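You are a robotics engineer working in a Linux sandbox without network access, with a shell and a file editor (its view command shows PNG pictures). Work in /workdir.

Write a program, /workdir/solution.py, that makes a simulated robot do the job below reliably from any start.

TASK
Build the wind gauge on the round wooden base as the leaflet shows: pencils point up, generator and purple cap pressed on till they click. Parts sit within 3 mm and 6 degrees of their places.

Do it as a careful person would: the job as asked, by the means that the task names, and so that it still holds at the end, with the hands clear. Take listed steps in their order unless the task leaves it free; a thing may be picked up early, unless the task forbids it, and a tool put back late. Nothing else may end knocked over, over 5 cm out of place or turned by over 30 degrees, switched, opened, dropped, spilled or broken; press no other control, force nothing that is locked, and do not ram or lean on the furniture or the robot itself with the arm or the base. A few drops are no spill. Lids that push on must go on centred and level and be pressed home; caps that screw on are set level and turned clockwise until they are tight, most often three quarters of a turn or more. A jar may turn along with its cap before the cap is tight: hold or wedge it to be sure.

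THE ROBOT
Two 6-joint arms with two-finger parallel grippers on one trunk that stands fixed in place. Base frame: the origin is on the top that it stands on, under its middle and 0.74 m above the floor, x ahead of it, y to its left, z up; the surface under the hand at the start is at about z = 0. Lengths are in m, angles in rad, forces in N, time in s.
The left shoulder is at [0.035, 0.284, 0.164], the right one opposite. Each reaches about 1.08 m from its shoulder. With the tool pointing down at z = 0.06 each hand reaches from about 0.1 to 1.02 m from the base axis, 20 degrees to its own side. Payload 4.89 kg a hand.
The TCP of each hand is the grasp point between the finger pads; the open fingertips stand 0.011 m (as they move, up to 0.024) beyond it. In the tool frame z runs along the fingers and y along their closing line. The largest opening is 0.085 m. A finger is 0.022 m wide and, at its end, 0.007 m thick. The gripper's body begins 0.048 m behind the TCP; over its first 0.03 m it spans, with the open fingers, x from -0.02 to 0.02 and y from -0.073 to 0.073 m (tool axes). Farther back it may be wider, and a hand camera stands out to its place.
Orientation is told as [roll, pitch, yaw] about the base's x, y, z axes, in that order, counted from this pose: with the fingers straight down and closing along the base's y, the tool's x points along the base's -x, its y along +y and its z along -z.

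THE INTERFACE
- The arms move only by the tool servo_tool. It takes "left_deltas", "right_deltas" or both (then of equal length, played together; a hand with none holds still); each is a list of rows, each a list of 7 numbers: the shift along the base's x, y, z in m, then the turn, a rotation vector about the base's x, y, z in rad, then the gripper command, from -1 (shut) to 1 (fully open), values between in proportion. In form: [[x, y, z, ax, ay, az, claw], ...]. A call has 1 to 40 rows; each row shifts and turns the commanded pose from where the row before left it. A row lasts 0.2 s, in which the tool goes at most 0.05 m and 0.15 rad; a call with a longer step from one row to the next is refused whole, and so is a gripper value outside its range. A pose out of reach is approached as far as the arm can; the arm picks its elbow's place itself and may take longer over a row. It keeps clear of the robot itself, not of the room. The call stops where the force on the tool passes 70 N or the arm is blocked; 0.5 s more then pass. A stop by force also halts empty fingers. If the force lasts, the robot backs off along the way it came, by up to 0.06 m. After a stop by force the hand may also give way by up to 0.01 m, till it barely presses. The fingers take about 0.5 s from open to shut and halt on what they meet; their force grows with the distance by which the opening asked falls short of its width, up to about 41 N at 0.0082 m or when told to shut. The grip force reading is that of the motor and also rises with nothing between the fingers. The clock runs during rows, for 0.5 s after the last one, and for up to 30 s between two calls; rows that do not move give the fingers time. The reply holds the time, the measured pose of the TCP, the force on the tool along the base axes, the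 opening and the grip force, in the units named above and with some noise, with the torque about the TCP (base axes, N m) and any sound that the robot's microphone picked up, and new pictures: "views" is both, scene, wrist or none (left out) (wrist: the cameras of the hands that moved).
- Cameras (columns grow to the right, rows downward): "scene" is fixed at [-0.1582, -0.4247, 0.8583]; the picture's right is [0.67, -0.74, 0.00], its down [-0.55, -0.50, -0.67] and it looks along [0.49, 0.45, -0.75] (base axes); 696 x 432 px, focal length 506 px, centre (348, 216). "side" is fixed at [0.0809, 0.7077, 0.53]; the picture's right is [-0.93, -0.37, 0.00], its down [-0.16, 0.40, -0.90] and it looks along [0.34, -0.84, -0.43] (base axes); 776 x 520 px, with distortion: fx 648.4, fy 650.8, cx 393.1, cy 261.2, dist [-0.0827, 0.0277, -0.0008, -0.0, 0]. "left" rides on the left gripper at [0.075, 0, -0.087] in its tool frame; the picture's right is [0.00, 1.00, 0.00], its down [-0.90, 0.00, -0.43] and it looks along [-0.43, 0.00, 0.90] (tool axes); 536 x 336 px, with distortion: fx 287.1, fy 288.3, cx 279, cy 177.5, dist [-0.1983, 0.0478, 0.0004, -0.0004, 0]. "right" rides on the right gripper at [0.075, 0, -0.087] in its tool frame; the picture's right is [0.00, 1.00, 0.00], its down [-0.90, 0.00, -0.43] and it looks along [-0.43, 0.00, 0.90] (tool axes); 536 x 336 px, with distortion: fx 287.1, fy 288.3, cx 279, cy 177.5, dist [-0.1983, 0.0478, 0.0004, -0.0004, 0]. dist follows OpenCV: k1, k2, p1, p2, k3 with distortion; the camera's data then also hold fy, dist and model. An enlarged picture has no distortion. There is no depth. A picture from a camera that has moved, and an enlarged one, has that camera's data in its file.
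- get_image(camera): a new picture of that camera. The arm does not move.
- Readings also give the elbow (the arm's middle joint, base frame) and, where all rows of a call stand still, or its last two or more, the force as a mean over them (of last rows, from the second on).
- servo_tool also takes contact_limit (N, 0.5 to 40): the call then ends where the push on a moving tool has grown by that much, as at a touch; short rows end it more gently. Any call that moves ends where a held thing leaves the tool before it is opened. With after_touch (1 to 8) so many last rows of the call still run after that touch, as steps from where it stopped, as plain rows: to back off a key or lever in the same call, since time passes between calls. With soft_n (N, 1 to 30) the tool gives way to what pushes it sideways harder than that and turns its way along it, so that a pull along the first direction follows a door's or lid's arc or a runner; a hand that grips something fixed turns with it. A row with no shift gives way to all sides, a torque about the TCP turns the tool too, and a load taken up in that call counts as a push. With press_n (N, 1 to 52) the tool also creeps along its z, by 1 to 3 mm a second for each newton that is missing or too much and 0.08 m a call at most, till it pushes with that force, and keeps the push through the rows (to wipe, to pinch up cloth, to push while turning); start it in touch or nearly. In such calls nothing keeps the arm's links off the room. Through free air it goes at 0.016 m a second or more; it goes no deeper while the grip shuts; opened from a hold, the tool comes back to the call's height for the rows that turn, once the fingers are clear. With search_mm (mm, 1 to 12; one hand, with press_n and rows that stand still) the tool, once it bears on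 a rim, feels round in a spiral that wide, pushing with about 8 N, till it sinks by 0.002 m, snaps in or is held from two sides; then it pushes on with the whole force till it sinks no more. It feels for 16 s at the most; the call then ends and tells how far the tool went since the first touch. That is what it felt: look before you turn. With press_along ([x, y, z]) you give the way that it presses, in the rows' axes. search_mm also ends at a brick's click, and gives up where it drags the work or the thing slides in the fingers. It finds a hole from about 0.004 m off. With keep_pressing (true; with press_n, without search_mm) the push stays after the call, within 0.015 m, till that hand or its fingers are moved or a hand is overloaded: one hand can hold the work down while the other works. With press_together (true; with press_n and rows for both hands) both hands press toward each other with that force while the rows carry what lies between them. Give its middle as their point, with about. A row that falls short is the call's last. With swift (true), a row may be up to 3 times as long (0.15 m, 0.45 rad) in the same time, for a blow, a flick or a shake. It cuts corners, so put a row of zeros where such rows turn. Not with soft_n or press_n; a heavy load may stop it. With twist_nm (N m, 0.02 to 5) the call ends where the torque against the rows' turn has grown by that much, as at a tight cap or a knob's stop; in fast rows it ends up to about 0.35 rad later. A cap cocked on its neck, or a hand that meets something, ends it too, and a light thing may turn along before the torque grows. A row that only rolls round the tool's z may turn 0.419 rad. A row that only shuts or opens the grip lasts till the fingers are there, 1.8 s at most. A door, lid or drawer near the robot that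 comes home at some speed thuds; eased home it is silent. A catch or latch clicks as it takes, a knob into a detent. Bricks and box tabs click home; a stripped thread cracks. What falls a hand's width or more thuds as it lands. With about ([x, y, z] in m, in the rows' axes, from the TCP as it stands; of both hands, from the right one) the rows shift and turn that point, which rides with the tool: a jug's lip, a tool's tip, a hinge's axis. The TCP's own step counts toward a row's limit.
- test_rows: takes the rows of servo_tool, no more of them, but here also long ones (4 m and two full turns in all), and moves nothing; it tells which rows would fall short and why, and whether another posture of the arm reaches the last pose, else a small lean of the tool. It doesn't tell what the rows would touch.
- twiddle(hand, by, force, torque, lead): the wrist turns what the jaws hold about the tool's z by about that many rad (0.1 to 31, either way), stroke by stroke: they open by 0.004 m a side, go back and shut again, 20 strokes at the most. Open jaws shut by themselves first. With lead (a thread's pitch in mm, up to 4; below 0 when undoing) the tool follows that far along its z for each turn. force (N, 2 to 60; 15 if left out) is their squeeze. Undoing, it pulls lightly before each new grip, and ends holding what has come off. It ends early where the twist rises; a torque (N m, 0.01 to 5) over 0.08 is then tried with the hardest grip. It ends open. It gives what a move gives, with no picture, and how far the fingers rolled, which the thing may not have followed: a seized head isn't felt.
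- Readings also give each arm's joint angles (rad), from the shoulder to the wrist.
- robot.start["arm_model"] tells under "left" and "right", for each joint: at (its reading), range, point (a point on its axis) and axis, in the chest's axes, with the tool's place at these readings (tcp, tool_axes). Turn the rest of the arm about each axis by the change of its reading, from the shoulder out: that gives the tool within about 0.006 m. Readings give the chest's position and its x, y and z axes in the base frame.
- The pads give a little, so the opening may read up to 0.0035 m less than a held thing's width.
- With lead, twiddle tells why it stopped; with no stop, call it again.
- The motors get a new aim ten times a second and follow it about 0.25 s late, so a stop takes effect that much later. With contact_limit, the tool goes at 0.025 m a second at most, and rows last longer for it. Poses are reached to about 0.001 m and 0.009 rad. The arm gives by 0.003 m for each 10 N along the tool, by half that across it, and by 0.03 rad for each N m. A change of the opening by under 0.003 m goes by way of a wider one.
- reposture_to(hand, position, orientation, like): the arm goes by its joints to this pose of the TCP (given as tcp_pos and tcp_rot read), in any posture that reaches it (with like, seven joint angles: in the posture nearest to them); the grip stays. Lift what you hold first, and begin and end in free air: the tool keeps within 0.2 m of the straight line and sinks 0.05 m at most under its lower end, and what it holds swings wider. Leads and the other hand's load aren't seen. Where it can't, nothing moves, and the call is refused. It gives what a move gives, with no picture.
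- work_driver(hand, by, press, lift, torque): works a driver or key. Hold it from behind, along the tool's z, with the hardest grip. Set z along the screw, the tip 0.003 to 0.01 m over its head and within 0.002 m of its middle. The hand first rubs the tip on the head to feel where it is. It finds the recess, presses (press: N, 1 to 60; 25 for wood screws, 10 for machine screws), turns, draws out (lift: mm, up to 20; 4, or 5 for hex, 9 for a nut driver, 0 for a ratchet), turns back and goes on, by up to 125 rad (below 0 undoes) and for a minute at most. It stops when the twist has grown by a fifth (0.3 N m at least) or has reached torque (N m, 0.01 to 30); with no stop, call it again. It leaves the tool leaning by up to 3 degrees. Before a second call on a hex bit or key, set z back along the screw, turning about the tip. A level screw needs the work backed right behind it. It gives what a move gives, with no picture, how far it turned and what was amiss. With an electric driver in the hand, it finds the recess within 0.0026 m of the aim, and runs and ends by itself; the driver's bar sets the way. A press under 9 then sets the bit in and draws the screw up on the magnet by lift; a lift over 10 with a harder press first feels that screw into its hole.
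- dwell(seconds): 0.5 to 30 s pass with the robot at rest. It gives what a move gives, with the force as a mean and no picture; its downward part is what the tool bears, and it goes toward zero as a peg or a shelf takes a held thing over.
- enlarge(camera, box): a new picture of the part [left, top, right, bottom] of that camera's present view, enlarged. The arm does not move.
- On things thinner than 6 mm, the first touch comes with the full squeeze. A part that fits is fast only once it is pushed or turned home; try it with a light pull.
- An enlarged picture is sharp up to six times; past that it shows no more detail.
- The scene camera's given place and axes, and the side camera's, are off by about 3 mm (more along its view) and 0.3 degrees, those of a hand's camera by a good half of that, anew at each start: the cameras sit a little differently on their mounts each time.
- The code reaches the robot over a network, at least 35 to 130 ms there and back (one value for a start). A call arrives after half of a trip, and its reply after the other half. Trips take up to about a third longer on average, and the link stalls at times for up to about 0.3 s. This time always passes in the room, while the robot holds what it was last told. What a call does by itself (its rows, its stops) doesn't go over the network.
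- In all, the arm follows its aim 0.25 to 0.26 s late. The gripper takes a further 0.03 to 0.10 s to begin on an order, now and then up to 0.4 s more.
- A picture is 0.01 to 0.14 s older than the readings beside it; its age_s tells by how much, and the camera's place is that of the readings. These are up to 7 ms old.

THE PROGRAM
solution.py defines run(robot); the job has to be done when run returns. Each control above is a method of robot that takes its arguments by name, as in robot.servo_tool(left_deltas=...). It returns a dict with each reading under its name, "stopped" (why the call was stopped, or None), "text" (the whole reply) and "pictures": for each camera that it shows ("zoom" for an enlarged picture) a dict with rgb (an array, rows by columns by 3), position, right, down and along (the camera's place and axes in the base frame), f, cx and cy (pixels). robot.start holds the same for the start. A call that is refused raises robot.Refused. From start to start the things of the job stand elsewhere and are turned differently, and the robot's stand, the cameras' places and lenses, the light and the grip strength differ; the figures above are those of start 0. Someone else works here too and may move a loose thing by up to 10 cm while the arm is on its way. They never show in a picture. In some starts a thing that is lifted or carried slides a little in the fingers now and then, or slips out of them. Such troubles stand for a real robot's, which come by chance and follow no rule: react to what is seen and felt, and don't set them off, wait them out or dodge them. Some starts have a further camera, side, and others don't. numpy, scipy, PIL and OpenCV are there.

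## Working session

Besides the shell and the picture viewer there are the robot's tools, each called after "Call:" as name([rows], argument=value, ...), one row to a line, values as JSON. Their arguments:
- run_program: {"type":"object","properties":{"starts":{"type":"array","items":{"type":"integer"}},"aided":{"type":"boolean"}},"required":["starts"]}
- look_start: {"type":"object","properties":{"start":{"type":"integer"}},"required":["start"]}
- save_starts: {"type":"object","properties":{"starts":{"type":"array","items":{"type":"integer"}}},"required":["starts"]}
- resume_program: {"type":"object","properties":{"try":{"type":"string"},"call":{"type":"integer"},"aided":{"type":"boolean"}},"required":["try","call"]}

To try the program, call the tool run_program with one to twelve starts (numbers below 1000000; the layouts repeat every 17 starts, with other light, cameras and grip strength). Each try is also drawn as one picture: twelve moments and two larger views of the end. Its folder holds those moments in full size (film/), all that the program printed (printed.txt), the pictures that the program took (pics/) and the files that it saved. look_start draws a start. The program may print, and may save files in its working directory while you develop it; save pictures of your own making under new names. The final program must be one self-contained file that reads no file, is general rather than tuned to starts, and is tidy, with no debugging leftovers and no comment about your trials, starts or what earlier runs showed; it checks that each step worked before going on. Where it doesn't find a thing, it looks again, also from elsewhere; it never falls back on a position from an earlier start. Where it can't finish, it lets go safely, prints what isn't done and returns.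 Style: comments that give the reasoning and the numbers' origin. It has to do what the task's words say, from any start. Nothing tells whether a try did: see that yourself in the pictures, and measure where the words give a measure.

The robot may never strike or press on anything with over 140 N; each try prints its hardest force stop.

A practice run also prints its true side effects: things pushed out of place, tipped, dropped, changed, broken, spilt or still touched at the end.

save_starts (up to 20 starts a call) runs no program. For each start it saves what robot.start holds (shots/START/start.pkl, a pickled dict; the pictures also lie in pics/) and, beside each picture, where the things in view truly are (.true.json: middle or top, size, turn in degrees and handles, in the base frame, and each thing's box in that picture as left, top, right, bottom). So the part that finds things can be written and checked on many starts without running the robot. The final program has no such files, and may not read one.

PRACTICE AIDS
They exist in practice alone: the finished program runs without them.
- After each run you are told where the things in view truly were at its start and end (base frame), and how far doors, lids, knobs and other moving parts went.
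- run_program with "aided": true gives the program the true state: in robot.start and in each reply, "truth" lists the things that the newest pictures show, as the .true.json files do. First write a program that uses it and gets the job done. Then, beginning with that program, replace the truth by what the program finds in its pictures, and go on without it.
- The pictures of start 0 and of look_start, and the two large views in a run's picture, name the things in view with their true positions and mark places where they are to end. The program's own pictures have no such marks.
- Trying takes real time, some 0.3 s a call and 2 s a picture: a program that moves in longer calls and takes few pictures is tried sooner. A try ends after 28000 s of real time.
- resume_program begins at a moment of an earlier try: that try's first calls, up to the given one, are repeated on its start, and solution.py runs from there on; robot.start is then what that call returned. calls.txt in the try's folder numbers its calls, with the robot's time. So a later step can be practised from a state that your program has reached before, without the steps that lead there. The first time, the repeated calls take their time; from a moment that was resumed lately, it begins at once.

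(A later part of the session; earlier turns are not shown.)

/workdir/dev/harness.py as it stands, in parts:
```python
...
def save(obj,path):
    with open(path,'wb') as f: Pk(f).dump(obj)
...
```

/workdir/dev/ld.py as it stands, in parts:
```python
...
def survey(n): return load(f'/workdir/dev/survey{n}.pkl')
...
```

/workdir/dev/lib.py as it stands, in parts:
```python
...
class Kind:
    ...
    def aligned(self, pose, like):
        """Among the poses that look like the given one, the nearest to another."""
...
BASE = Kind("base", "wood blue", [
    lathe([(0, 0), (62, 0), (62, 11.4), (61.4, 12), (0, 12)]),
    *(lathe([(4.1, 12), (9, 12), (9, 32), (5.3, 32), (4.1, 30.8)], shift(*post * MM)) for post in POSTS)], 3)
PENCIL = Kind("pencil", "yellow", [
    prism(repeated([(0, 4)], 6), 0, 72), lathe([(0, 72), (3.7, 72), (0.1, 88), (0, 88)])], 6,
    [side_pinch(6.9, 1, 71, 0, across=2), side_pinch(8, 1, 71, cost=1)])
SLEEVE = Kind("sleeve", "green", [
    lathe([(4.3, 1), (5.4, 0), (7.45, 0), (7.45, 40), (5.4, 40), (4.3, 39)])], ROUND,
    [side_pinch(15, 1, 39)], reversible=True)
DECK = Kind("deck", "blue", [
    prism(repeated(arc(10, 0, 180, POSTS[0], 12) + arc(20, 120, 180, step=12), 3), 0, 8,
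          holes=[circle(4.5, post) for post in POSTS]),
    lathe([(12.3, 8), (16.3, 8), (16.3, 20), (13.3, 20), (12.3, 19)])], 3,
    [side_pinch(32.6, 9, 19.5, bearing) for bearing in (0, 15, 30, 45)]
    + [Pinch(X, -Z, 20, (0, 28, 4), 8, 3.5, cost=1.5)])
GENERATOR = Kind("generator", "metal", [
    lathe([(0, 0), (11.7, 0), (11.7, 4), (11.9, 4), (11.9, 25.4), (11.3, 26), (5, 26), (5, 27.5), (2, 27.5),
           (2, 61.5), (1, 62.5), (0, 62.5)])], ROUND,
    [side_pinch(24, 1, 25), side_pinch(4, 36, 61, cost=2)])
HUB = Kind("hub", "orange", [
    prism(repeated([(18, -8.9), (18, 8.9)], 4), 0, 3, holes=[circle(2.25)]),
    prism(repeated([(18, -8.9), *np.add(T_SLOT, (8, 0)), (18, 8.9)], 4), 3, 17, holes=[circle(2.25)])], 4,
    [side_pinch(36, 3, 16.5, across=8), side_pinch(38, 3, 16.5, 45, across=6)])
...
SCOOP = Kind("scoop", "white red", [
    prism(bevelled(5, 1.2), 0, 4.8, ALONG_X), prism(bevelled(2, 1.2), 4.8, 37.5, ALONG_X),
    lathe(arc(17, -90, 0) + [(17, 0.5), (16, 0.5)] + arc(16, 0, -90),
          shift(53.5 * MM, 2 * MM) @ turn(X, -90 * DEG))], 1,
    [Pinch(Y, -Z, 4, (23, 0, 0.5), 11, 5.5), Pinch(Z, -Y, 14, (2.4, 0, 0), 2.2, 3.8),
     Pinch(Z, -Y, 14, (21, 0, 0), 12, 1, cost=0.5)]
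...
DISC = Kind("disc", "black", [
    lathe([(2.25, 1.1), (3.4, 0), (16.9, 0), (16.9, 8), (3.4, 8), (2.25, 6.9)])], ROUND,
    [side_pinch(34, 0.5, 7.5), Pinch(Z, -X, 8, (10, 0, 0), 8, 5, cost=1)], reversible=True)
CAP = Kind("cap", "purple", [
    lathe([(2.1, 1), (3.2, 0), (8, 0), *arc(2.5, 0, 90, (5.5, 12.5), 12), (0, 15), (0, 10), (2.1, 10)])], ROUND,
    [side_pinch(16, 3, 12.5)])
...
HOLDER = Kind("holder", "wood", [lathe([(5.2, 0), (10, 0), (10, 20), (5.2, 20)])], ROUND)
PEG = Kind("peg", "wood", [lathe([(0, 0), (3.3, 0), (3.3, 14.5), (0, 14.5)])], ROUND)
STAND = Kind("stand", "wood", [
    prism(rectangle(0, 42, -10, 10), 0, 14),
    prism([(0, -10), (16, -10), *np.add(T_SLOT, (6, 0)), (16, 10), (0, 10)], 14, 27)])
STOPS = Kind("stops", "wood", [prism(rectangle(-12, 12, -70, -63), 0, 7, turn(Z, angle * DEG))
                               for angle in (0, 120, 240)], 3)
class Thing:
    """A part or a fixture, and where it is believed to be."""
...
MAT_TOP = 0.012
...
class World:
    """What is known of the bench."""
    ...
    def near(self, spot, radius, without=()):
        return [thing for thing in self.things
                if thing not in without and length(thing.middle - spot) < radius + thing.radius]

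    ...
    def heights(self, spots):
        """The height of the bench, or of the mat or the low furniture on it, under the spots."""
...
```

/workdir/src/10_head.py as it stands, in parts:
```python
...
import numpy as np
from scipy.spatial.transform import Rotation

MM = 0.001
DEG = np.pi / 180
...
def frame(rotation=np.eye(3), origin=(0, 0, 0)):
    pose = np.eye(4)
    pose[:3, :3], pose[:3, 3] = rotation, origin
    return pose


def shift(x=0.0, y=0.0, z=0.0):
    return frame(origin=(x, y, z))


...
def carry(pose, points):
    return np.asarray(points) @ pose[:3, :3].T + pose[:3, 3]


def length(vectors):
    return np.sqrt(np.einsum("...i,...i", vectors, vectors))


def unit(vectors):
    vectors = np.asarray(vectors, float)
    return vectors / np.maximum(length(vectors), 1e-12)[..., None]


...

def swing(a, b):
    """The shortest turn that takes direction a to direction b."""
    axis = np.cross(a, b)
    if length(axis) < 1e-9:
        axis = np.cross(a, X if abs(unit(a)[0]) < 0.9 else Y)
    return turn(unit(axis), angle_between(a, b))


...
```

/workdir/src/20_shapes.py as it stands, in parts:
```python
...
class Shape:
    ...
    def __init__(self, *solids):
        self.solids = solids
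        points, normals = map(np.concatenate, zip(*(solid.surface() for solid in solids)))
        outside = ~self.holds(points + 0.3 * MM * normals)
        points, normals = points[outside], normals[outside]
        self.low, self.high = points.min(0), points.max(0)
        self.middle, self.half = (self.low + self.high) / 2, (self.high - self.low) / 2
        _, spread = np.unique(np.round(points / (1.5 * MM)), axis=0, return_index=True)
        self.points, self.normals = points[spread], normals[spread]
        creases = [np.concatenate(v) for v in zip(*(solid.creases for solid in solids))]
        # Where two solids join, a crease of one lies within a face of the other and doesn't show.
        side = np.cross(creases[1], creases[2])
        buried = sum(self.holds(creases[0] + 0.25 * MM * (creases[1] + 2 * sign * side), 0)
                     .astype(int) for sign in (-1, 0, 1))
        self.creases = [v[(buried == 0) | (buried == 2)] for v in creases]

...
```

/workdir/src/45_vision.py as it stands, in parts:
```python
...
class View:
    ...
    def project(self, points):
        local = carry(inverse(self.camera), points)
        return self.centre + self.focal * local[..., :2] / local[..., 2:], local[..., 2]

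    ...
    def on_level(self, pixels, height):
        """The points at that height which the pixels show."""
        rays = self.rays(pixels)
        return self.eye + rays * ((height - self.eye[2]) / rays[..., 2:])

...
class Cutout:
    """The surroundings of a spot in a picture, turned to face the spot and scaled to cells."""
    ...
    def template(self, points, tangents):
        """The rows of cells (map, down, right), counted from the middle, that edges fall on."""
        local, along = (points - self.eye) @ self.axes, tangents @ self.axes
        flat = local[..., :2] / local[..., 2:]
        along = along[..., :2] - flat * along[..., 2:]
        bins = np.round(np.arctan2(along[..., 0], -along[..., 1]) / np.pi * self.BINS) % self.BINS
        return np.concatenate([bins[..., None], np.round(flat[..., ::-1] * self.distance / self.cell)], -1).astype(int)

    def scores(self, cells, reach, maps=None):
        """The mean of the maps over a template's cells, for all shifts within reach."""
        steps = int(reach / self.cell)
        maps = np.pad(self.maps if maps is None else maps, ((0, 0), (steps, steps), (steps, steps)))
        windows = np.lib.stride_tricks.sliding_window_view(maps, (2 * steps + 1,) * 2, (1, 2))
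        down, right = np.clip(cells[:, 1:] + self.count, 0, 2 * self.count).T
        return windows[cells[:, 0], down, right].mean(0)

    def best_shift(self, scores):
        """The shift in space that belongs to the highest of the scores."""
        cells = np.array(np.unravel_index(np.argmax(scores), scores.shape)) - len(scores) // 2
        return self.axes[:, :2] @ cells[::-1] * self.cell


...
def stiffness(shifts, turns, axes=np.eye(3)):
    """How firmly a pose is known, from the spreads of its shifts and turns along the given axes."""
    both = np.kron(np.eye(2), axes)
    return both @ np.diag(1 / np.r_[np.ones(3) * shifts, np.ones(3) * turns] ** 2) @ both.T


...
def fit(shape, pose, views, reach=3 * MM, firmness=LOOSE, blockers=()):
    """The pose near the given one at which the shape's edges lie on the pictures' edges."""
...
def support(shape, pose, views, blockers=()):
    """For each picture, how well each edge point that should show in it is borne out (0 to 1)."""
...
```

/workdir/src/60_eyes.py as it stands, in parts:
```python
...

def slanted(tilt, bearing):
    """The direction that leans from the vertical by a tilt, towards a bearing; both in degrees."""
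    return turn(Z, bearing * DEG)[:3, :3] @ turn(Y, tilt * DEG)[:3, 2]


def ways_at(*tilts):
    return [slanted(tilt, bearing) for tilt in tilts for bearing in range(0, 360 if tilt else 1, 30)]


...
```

View /tmp/o.png

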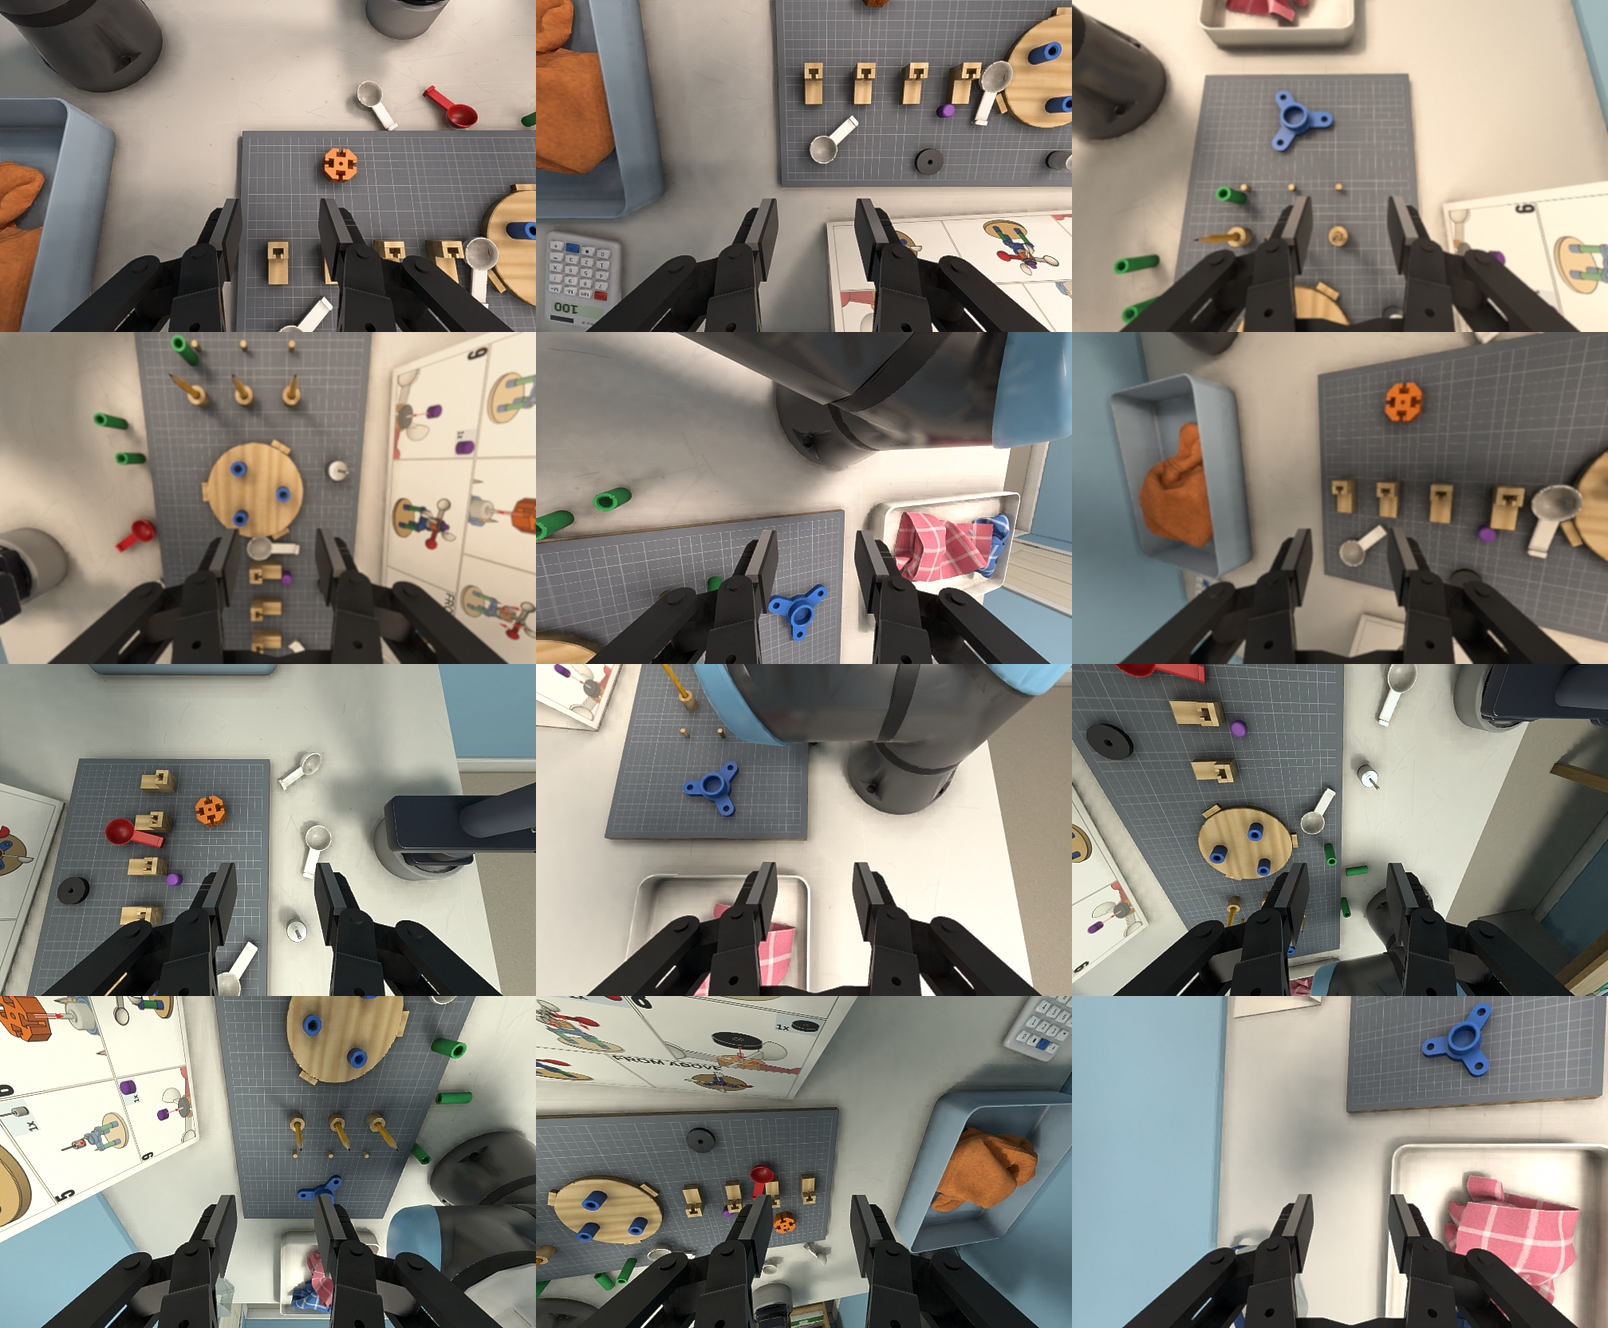

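```bash
cd /workdir; cat >> src/46_finding.py <<'E'
@lru_cache(None)
def aspects(kind):
    """How a part looks from all round, in steps of 15 degrees.

    Each aspect is the turn that takes the way to the eye to z, then edge points with their
    tangents and points on the faces; these are turned so, and counted from the part's middle.
    """
    shape, found = kind.shape, []
    for tilt in range(0, 91 if kind.reversible else 181, 15):
        count = max(1, round(24 * np.sin(tilt * DEG) / kind.sides))
        for bearing in np.arange(count) * 360 / kind.sides / count:
            rotation = swing(slanted(tilt, bearing), Z)[:3, :3]
            points, _, tangents = shape.edges(shape.middle + 0.3 * rotation[2])
            faces = shape.points[shape.normals @ rotation[2] > 0.3]
            some, few = (np.linspace(0, len(each) - 1, n).astype(int) for each, n in ((points, 90), (faces, 30)))
            found.append((rotation, len(points), *((each @ rotation.T) for each in (
                points[some] - shape.middle, tangents[some], faces[few] - shape.middle))))
    return found


def guesses(kind, view, spot, reach, tinted=None, usable=None, count=8):
    """The poses, unlike each other, in which a part lying near a spot matches a picture best."""
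    radius = length(kind.shape.half)
    cut = Cutout(view, spot, 1.15 * radius + reach, max(radius / 22, reach / 9))
    way = unit(view.eye - spot)
    spins = swing(Z, way)[:3, :3] @ Rotation.from_rotvec(np.arange(36)[:, None] * 10 * DEG * Z).as_matrix()
    found = []
    for rotation, size, *vectors in aspects(kind):
        edges, tangents, faces = (each @ spins.transpose(0, 2, 1) for each in vectors)
        rests = -np.min(kind.shape.hull @ (spins @ rotation)[:, 2].T, 0)
        middles = spot + way * (rests / way[2])[:, None]
        cells = cut.template(edges + middles[:, None], tangents)
        scores = cut.scores(cells, reach)
        for spin, middle, each in zip(spins, middles, scores):
            found.append(((each.max() - 0.15) * size ** 0.3, spin @ rotation, middle, each))
    poses = []
    for _, rotation, middle, scores in sorted(found, key=lambda entry: -entry[0])[:400]:
        pose = frame(rotation, middle + cut.best_shift(scores)) @ shift(*-kind.shape.middle)
        if all(apart(kind, pose, known) > 0.3 * radius for known in poses):
            poses.append(pose)
            if len(poses) == count:
                break
    return poses


def apart(kind, pose, other_pose):
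    """How far the corners of a part lie from each other in two poses."""
    corners = Thing(kind, other_pose).corners()
    return length(Thing(kind, kind.aligned(pose, other_pose)).corners() - corners).mean()


E
python - <<'E'
s=open('src/60_eyes.py').read()
old=s[s.index("def slanted("):s.index("def ways_at(")]
s=s.replace(old,''); open('src/60_eyes.py','w').write(s)
s=open('src/10_head.py').read()
s=s.replace("def swing(a, b):",old+"def swing(a, b):").replace("from scipy.spatial.transform","from scipy.spatial import ConvexHull\nfrom scipy.spatial.transform"); open('src/10_head.py','w').write(s)
s=open('src/20_shapes.py').read()
s=s.replace('''        self.points, self.normals = points[spread], normals[spread]
''','''        self.points, self.normals = points[spread], normals[spread]
        self.hull = self.points[ConvexHull(self.points).vertices] - self.middle
''')
open('src/20_shapes.py','w').write(s)
s=open('src/45_vision.py').read()
old=s[s.index("    def scores(self"):s.index("    def best_shift")]
new='''    def scores(self, cells, reach):
        """The mean of the maps over each template's cells, for all shifts within reach."""
        steps = int(reach / self.cell)
        windows = np.lib.stride_tricks.sliding_window_view(self.maps, (2 * steps + 1,) * 2, (1, 2))
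        down, right = np.moveaxis(np.clip(cells[..., 1:] + self.count - steps, 0, 2 * (self.count - steps)), -1, 0)
        return windows[cells[..., 0], down, right].mean(-3)

'''
s=s.replace(old,new)
open('src/45_vision.py','w').write(s)
E
dev/build.sh dev/harness.py dev/t_probe.py
cat > dev/e_id.py <<'E'
from ld import *
K={'half pencil':PENCIL,'spacer sleeve':SLEEVE,'tower deck':DECK,'rotor hub':HUB,'wind scoop':SCOOP,'locking disc':DISC,'small generator':GENERATOR,'spindle cap':CAP}
def fixtures(pose):
    o=shift(*pose[:2,3],MAT_TOP); T=[Thing(BASE,pose),Thing(STOPS,pose)]
    for x in(-.065,-.01,.045): T+=[Thing(HOLDER,o@shift(x,.115)),Thing(PEG,o@shift(x,.17))]
    for y in(-.112,-.17,-.228,-.286): T+=[Thing(STAND,o@shift(-.008,y))]
    return T
rng=np.random.default_rng(0); res=[]
for n in map(int,sys.argv[1:]):
    out,truth,pose,err=survey(n); w=World(); w.foot=pose[:3,3]*(1,1,0); w.things=fixtures(pose)
    for t,v in out:
        if isinstance(t,str): continue
        k=K[t[0]]; c=np.array(t[1]); t0=time.time()
        h=w.heights(c)[0]; h=h if h<0.02 else 0
        spot=v.on_level(v.project(c+rng.normal(0,3*MM,3))[0],h)
        G=guesses(k,v,spot,12*MM); t1=time.time(); bl=w.near(c,0.1)
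        F=[fit(k.shape,g,[v],1.5*MM,stiffness((0.01,0.01,0.003),0.3),bl) for g in G]
        S=[support(k.shape,f,[v],bl)[0] for f in F]; ev=[np.sum(s-0.35) for s in S]; i=int(np.argmax(ev))
        e=(carry(F[i],k.shape.middle)-c)*1000
        print(n,k.name,'rank',i,'err',e,'sup%.2f n%d ev%.0f'%(S[i].mean(),len(S[i]),ev[i]),'t%.1f %.1f'%(t1-t0,time.time()-t1),'BAD' if length(e)>4 else '')
        res.append((n,k,v,F[i],length(e)))
save(res,f'/tmp/id{sys.argv[1]}.pkl')
E
(dev/py dev/e_id.py 1 2 4 5 6 7 > /tmp/i1.txt 2>&1 &) ; dev/py dev/e_id.py 8 10 11 12 14 15 16 > /tmp/i2.txt 2>&1; head -16 /tmp/i1.txt; cat /tmp/i?.txt | wc -l; grep BAD /tmp/i?.txt | cut -d: -f2
```

```text
1 scoop rank 0 err [-0.37 -0.96 -0.15] sup0.72 n511 ev191 t0.6 0.2 
1 scoop rank 0 err [ 3.35 -2.87 -4.33] sup0.55 n409 ev83 t0.1 0.2 BAD
1 disc rank 0 err [-0.58  0.48  2.32] sup0.88 n222 ev117 t0.0 0.1 
1 deck rank 0 err [-16.39  -4.38   5.05] sup0.42 n969 ev69 t0.3 0.4 BAD
1 sleeve rank 0 err [-0.34  0.27 -2.21] sup0.89 n221 ev119 t0.0 0.2 
1 hub rank 1 err [ 0.13 -0.38 -0.21] sup0.76 n668 ev272 t0.2 0.2 
1 cap rank 0 err [-0.25  0.14 -2.61] sup0.97 n86 ev53 t0.0 0.1 
1 pencil rank 2 err [ 0.26 -0.89  9.05] sup0.64 n327 ev95 t0.1 0.2 BAD
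1 pencil rank 3 err [ -8.54  16.39 -17.6 ] sup0.53 n434 ev80 t0.0 0.2 BAD
1 sleeve rank 1 err [ 0.52 -1.32  0.42] sup0.79 n216 ev95 t0.0 0.1 
1 pencil rank 1 err [ -2.95  16.16 -16.46] sup0.63 n367 ev102 t0.0 0.2 BAD
1 sleeve rank 0 err [-2.48  0.82 -2.55] sup0.88 n217 ev115 t0.0 0.1 
1 scoop rank 0 err [-0.92 -2.03  0.05] sup0.58 n507 ev115 t0.1 0.2 
1 scoop rank 1 err [ 2.15 -0.73  3.58] sup0.78 n488 ev208 t0.2 0.2 BAD
1 generator rank 0 err [0.98 0.21 1.88] sup0.72 n372 ev139 t0.1 0.2 
2 scoop rank 2 err [-0.9   2.45  3.52] sup0.58 n509 ev119 t0.1 0.2 BAD
195
1 scoop rank 0 err [ 3.35 -2.87 -4.33] sup0.55 n409 ev83 t0.1 0.2 BAD
1 deck rank 0 err [-16.39  -4.38   5.05] sup0.42 n969 ev69 t0.3 0.4 BAD
1 pencil rank 2 err [ 0.26 -0.89  9.05] sup0.64 n327 ev95 t0.1 0.2 BAD
1 pencil rank 3 err [ -8.54  16.39 -17.6 ] sup0.53 n434 ev80 t0.0 0.2 BAD
1 pencil rank 1 err [ -2.95  16.16 -16.46] sup0.63 n367 ev102 t0.0 0.2 BAD
1 scoop rank 1 err [ 2.15 -0.73  3.58] sup0.78 n488 ev208 t0.2 0.2 BAD
2 scoop rank 2 err [-0.9   2.45  3.52] sup0.58 n509 ev119 t0.1 0.2 BAD
2 scoop rank 3 err [ 2.01 -1.04  8.1 ] sup0.75 n393 ev157 t0.1 0.2 BAD
2 pencil rank 0 err [ 4.62 -0.19  8.69] sup0.59 n392 ev94 t0.0 0.2 BAD
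2 pencil rank 7 err [ 29.21  -8.21 -20.94] sup0.58 n354 ev82 t0.0 0.2 BAD
2 pencil rank 0 err [ 7.95  1.1  -1.45] sup0.71 n329 ev119 t0.0 0.2 BAD
2 sleeve rank 0 err [ 2.63  4.31 -2.22] sup0.85 n213 ev108 t0.0 0.1 BAD
2 scoop rank 0 err [-5.59  0.21  6.71] sup0.53 n521 ev95 t0.2 0.2 BAD
2 scoop rank 0 err [ 0.99 -0.1   4.59] sup0.63 n541 ev151 t0.1 0.2 BAD
2 deck rank 4 err [ 2.69 -0.19  8.77] sup0.32 n608 ev-19 t0.1 0.4 BAD
4 scoop rank 7 err [ 1.57  1.58 10.1 ] sup0.70 n361 ev126 t0.2 0.2 BAD
4 pencil rank 2 err [ 2.65 -0.36  5.76] sup0.87 n301 ev157 t0.0 0.2 BAD
4 pencil rank 3 err [-19.37  -3.37 -14.87] sup0.42 n415 ev28 t0.0 0.1 BAD
4 pencil rank 0 err [ 7.19  1.49 -8.42] sup0.65 n59 ev18 t0.0 0.1 BAD
4 sleeve rank 7 err [-11.6  -13.65  12.49] sup0.56 n137 ev29 t0.0 0.1 BAD
4 deck rank 0 err [ 10.5  -10.75   0.38] sup0.69 n939 ev321 t0.1 0.4 BAD
4 scoop rank 3 err [ 0.24 -2.42  9.45] sup0.82 n428 ev203 t0.2 0.2 BAD
5 scoop rank 0 err [-4.62  0.05  1.77] sup0.59 n545 ev133 t0.2 0.2 BAD
5 scoop rank 7 err [-5.62  8.56 16.77] sup0.56 n258 ev55 t0.1 0.2 BAD
5 cap rank 2 err [ 2.71 -1.05 -5.43] sup0.95 n88 ev53 t0.0 0.1 BAD
5 deck rank 0 err [-14.96  -5.01   2.64] sup0.49 n975 ev138 t0.1 0.3 BAD
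5 pencil rank 1 err [ -9.04  16.2  -17.18] sup0.49 n427 ev58 t0.0 0.2 BAD
5 sleeve rank 6 err [-3.96  5.44  1.94] sup0.63 n221 ev63 t0.0 0.2 BAD
5 pencil rank 0 err [ -3.49  19.33 -16.03] sup0.61 n367 ev94 t0.0 0.2 BAD
5 scoop rank 3 err [-5.17  0.51 -7.84] sup0.61 n512 ev135 t0.2 0.2 BAD
6 pencil rank 2 err [ 15.22  -2.67 -17.15] sup0.57 n382 ev83 t0.0 0.2 BAD
6 pencil rank 0 err [ 12.83  -2.72 -27.41] sup0.45 n347 ev34 t0.0 0.2 BAD
6 deck rank 0 err [-9.81 -4.87 -4.25] sup0.40 n788 ev41 t0.1 0.4 BAD
6 scoop rank 2 err [-10.67   4.38  21.33] sup0.58 n324 ev76 t0.2 0.3 BAD
6 pencil rank 0 err [-1.48 -9.9  -3.3 ] sup0.51 n67 ev11 t0.0 0.2 BAD
6 sleeve rank 6 err [ -0.26   2.73 -10.13] sup0.47 n164 ev20 t0.0 0.1 BAD
6 scoop rank 2 err [-0.53 -0.41  8.12] sup0.51 n508 ev83 t0.2 0.2 BAD
6 sleeve rank 1 err [ 4.48  4.02 -0.27] sup0.72 n233 ev86 t0.0 0.2 BAD
7 pencil rank 4 err [ 21.84  -2.61 -15.69] sup0.59 n392 ev95 t0.0 0.2 BAD
7 pencil rank 1 err [  8.96  -0.33 -21.16] sup0.59 n317 ev77 t0.0 0.2 BAD
7 scoop rank 0 err [2.47 2.77 3.93] sup0.56 n535 ev112 t0.2 0.2 BAD
7 scoop rank 0 err [-0.34  3.54  3.54] sup0.67 n512 ev165 t0.2 0.2 BAD
7 pencil rank 1 err [-4.05  7.76  3.94] sup0.64 n373 ev106 t0.0 0.2 BAD
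7 deck rank 0 err [-3.15  3.47 11.05] sup0.41 n957 ev59 t0.1 0.4 BAD
8 scoop rank 0 err [ 1.31 -0.47  8.47] sup0.67 n435 ev141 t0.5 0.2 BAD
8 scoop rank 0 err [ 3.28 -0.66 -2.66] sup0.54 n536 ev103 t0.1 0.2 BAD
8 pencil rank 3 err [-2.28  0.2   6.22] sup0.67 n337 ev109 t0.1 0.2 BAD
8 pencil rank 1 err [ 18.08  -2.01 -26.75] sup0.56 n324 ev67 t0.0 0.2 BAD
8 deck rank 2 err [-35.51  -7.92  24.05] sup0.27 n443 ev-36 t0.3 0.4 BAD
8 sleeve rank 0 err [ 3.1  -0.48 -3.23] sup0.87 n218 ev113 t0.0 0.1 BAD
8 disc rank 4 err [-1.48  0.02 10.03] sup0.59 n211 ev51 t0.0 0.1 BAD
8 pencil rank 2 err [  5.36  -6.79 -14.12] sup0.39 n347 ev13 t0.0 0.1 BAD
8 scoop rank 0 err [-1.33 -1.12 -3.7 ] sup0.69 n517 ev175 t0.2 0.2 BAD
8 cap rank 6 err [0.94 2.45 5.63] sup0.73 n95 ev36 t0.0 0.1 BAD
10 scoop rank 1 err [-5.37  0.27 11.69] sup0.67 n340 ev108 t0.1 0.2 BAD
10 scoop rank 1 err [1.72 1.8  3.22] sup0.61 n549 ev145 t0.1 0.2 BAD
10 scoop rank 0 err [-0.14  2.25  4.84] sup0.66 n456 ev142 t0.1 0.2 BAD
10 deck rank 0 err [-11.43   6.21  -1.53] sup0.37 n949 ev16 t0.0 0.3 BAD
10 scoop rank 2 err [1.48 0.9  7.56] sup0.70 n354 ev125 t0.1 0.2 BAD
10 pencil rank 1 err [-19.8   20.13 -24.45] sup0.45 n358 ev35 t0.0 0.2 BAD
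10 pencil rank 2 err [-11.63  21.07 -19.33] sup0.40 n364 ev19 t0.0 0.1 BAD
10 pencil rank 2 err [ -3.06  14.87 -14.72] sup0.59 n434 ev106 t0.0 0.1 BAD
11 scoop rank 3 err [-4.35  0.8   7.18] sup0.58 n397 ev91 t0.2 0.2 BAD
11 scoop rank 1 err [-2.16 -2.39 11.18] sup0.75 n388 ev157 t0.1 0.2 BAD
11 pencil rank 0 err [-5.5  -0.45  5.75] sup0.65 n352 ev106 t0.0 0.2 BAD
11 pencil rank 6 err [ 8.93  1.57 -4.21] sup0.61 n63 ev16 t0.0 0.1 BAD
11 deck rank 1 err [ 2.38 -1.61  4.28] sup0.44 n877 ev82 t0.1 0.3 BAD
11 scoop rank 6 err [-3.95 -0.81  2.19] sup0.58 n349 ev81 t0.2 0.2 BAD
12 scoop rank 0 err [-1.48  0.13 -4.93] sup0.51 n478 ev79 t0.1 0.2 BAD
12 scoop rank 3 err [ 3.66 -7.42  8.84] sup0.50 n512 ev76 t0.2 0.2 BAD
12 pencil rank 1 err [-4.3   0.49 -0.34] sup0.62 n357 ev95 t0.0 0.2 BAD
12 pencil rank 6 err [ 1.63  5.15 -1.2 ] sup0.86 n50 ev25 t0.0 0.1 BAD
14 scoop rank 0 err [ 1.42 -5.43  5.42] sup0.63 n546 ev152 t0.2 0.3 BAD
14 sleeve rank 0 err [-1.57  0.61  4.77] sup0.69 n222 ev75 t0.0 0.1 BAD
14 sleeve rank 2 err [-1.88 -0.03 -3.73] sup0.92 n217 ev124 t0.0 0.1 BAD
14 sleeve rank 0 err [-3.19  0.74 -4.44] sup0.84 n218 ev107 t0.0 0.1 BAD
14 generator rank 0 err [ 1.99 -0.58 -6.45] sup0.70 n362 ev126 t0.0 0.2 BAD
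14 pencil rank 4 err [  7.69 -11.64  -0.18] sup0.44 n318 ev28 t0.0 0.1 BAD
14 pencil rank 0 err [ 2.85 -7.26 -5.99] sup0.51 n68 ev11 t0.0 0.1 BAD
14 pencil rank 0 err [-0.71  0.04  5.49] sup0.70 n287 ev100 t0.0 0.1 BAD
15 scoop rank 5 err [6.12 0.25 5.49] sup0.47 n561 ev67 t0.2 0.2 BAD
15 scoop rank 0 err [-2.33  0.41 -4.09] sup0.68 n538 ev180 t0.2 0.2 BAD
15 scoop rank 1 err [-3.95 -2.78 14.37] sup0.58 n529 ev120 t0.2 0.2 BAD
15 pencil rank 5 err [-23.85   0.11 -36.03] sup0.28 n262 ev-20 t0.0 0.2 BAD
15 sleeve rank 0 err [-3.28  3.59 -2.  ] sup0.86 n213 ev108 t0.0 0.1 BAD
15 pencil rank 0 err [-11.03  -0.07 -15.25] sup0.46 n322 ev34 t0.0 0.2 BAD
15 sleeve rank 1 err [-2.14  1.05  5.11] sup0.70 n218 ev76 t0.0 0.1 BAD
15 deck rank 1 err [ 1.64 -0.78  5.19] sup0.45 n874 ev86 t0.1 0.3 BAD
15 pencil rank 5 err [-5.95 -1.5  -2.58] sup0.46 n61 ev7 t0.0 0.1 BAD
15 generator rank 0 err [ 0.59  0.77 -3.94] sup0.66 n363 ev112 t0.0 0.2 BAD
16 scoop rank 4 err [-1.18  1.17  9.71] sup0.84 n334 ev164 t0.2 0.2 BAD
16 generator rank 4 err [-0.23 -5.06  3.02] sup0.51 n230 ev37 t0.0 0.1 BAD
16 pencil rank 1 err [ 10.28  -2.36 -24.17] sup0.50 n309 ev46 t0.0 0.2 BAD
16 pencil rank 3 err [-8.33 -0.6   4.49] sup0.48 n407 ev51 t0.0 0.2 BAD
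16 scoop rank 1 err [ 2.61  3.4  15.43] sup0.56 n361 ev76 t0.2 0.2 BAD
```

```bash
cd /workdir && ls && wc -l src/*.py dev/*.py
```

```text
dev
log.txt
mont.py
pics
runs
shots
solution.py
src
start0
survey.py
   102 src/10_head.py
   194 src/20_shapes.py
   138 src/30_parts.py
   161 src/40_arms.py
   271 src/45_vision.py
    92 src/46_finding.py
   104 src/48_room.py
   321 src/50_rig.py
   212 src/55_grips.py
   113 src/60_eyes.py
   198 src/70_work.py
    21 dev/aid.py
     6 dev/anlog.py
    46 dev/base.py
    46 dev/dimfit.py
    22 dev/e_id.py
    70 dev/harness.py
    22 dev/ld.py
  1906 dev/lib.py
    28 dev/makers.py
    29 dev/meas.py
    14 dev/sheet.py
    19 dev/t_aid.py
    33 dev/t_collect.py
    48 dev/t_ctl.py
    25 dev/t_probe.py
    26 dev/t_survey.py
  4267 total
```

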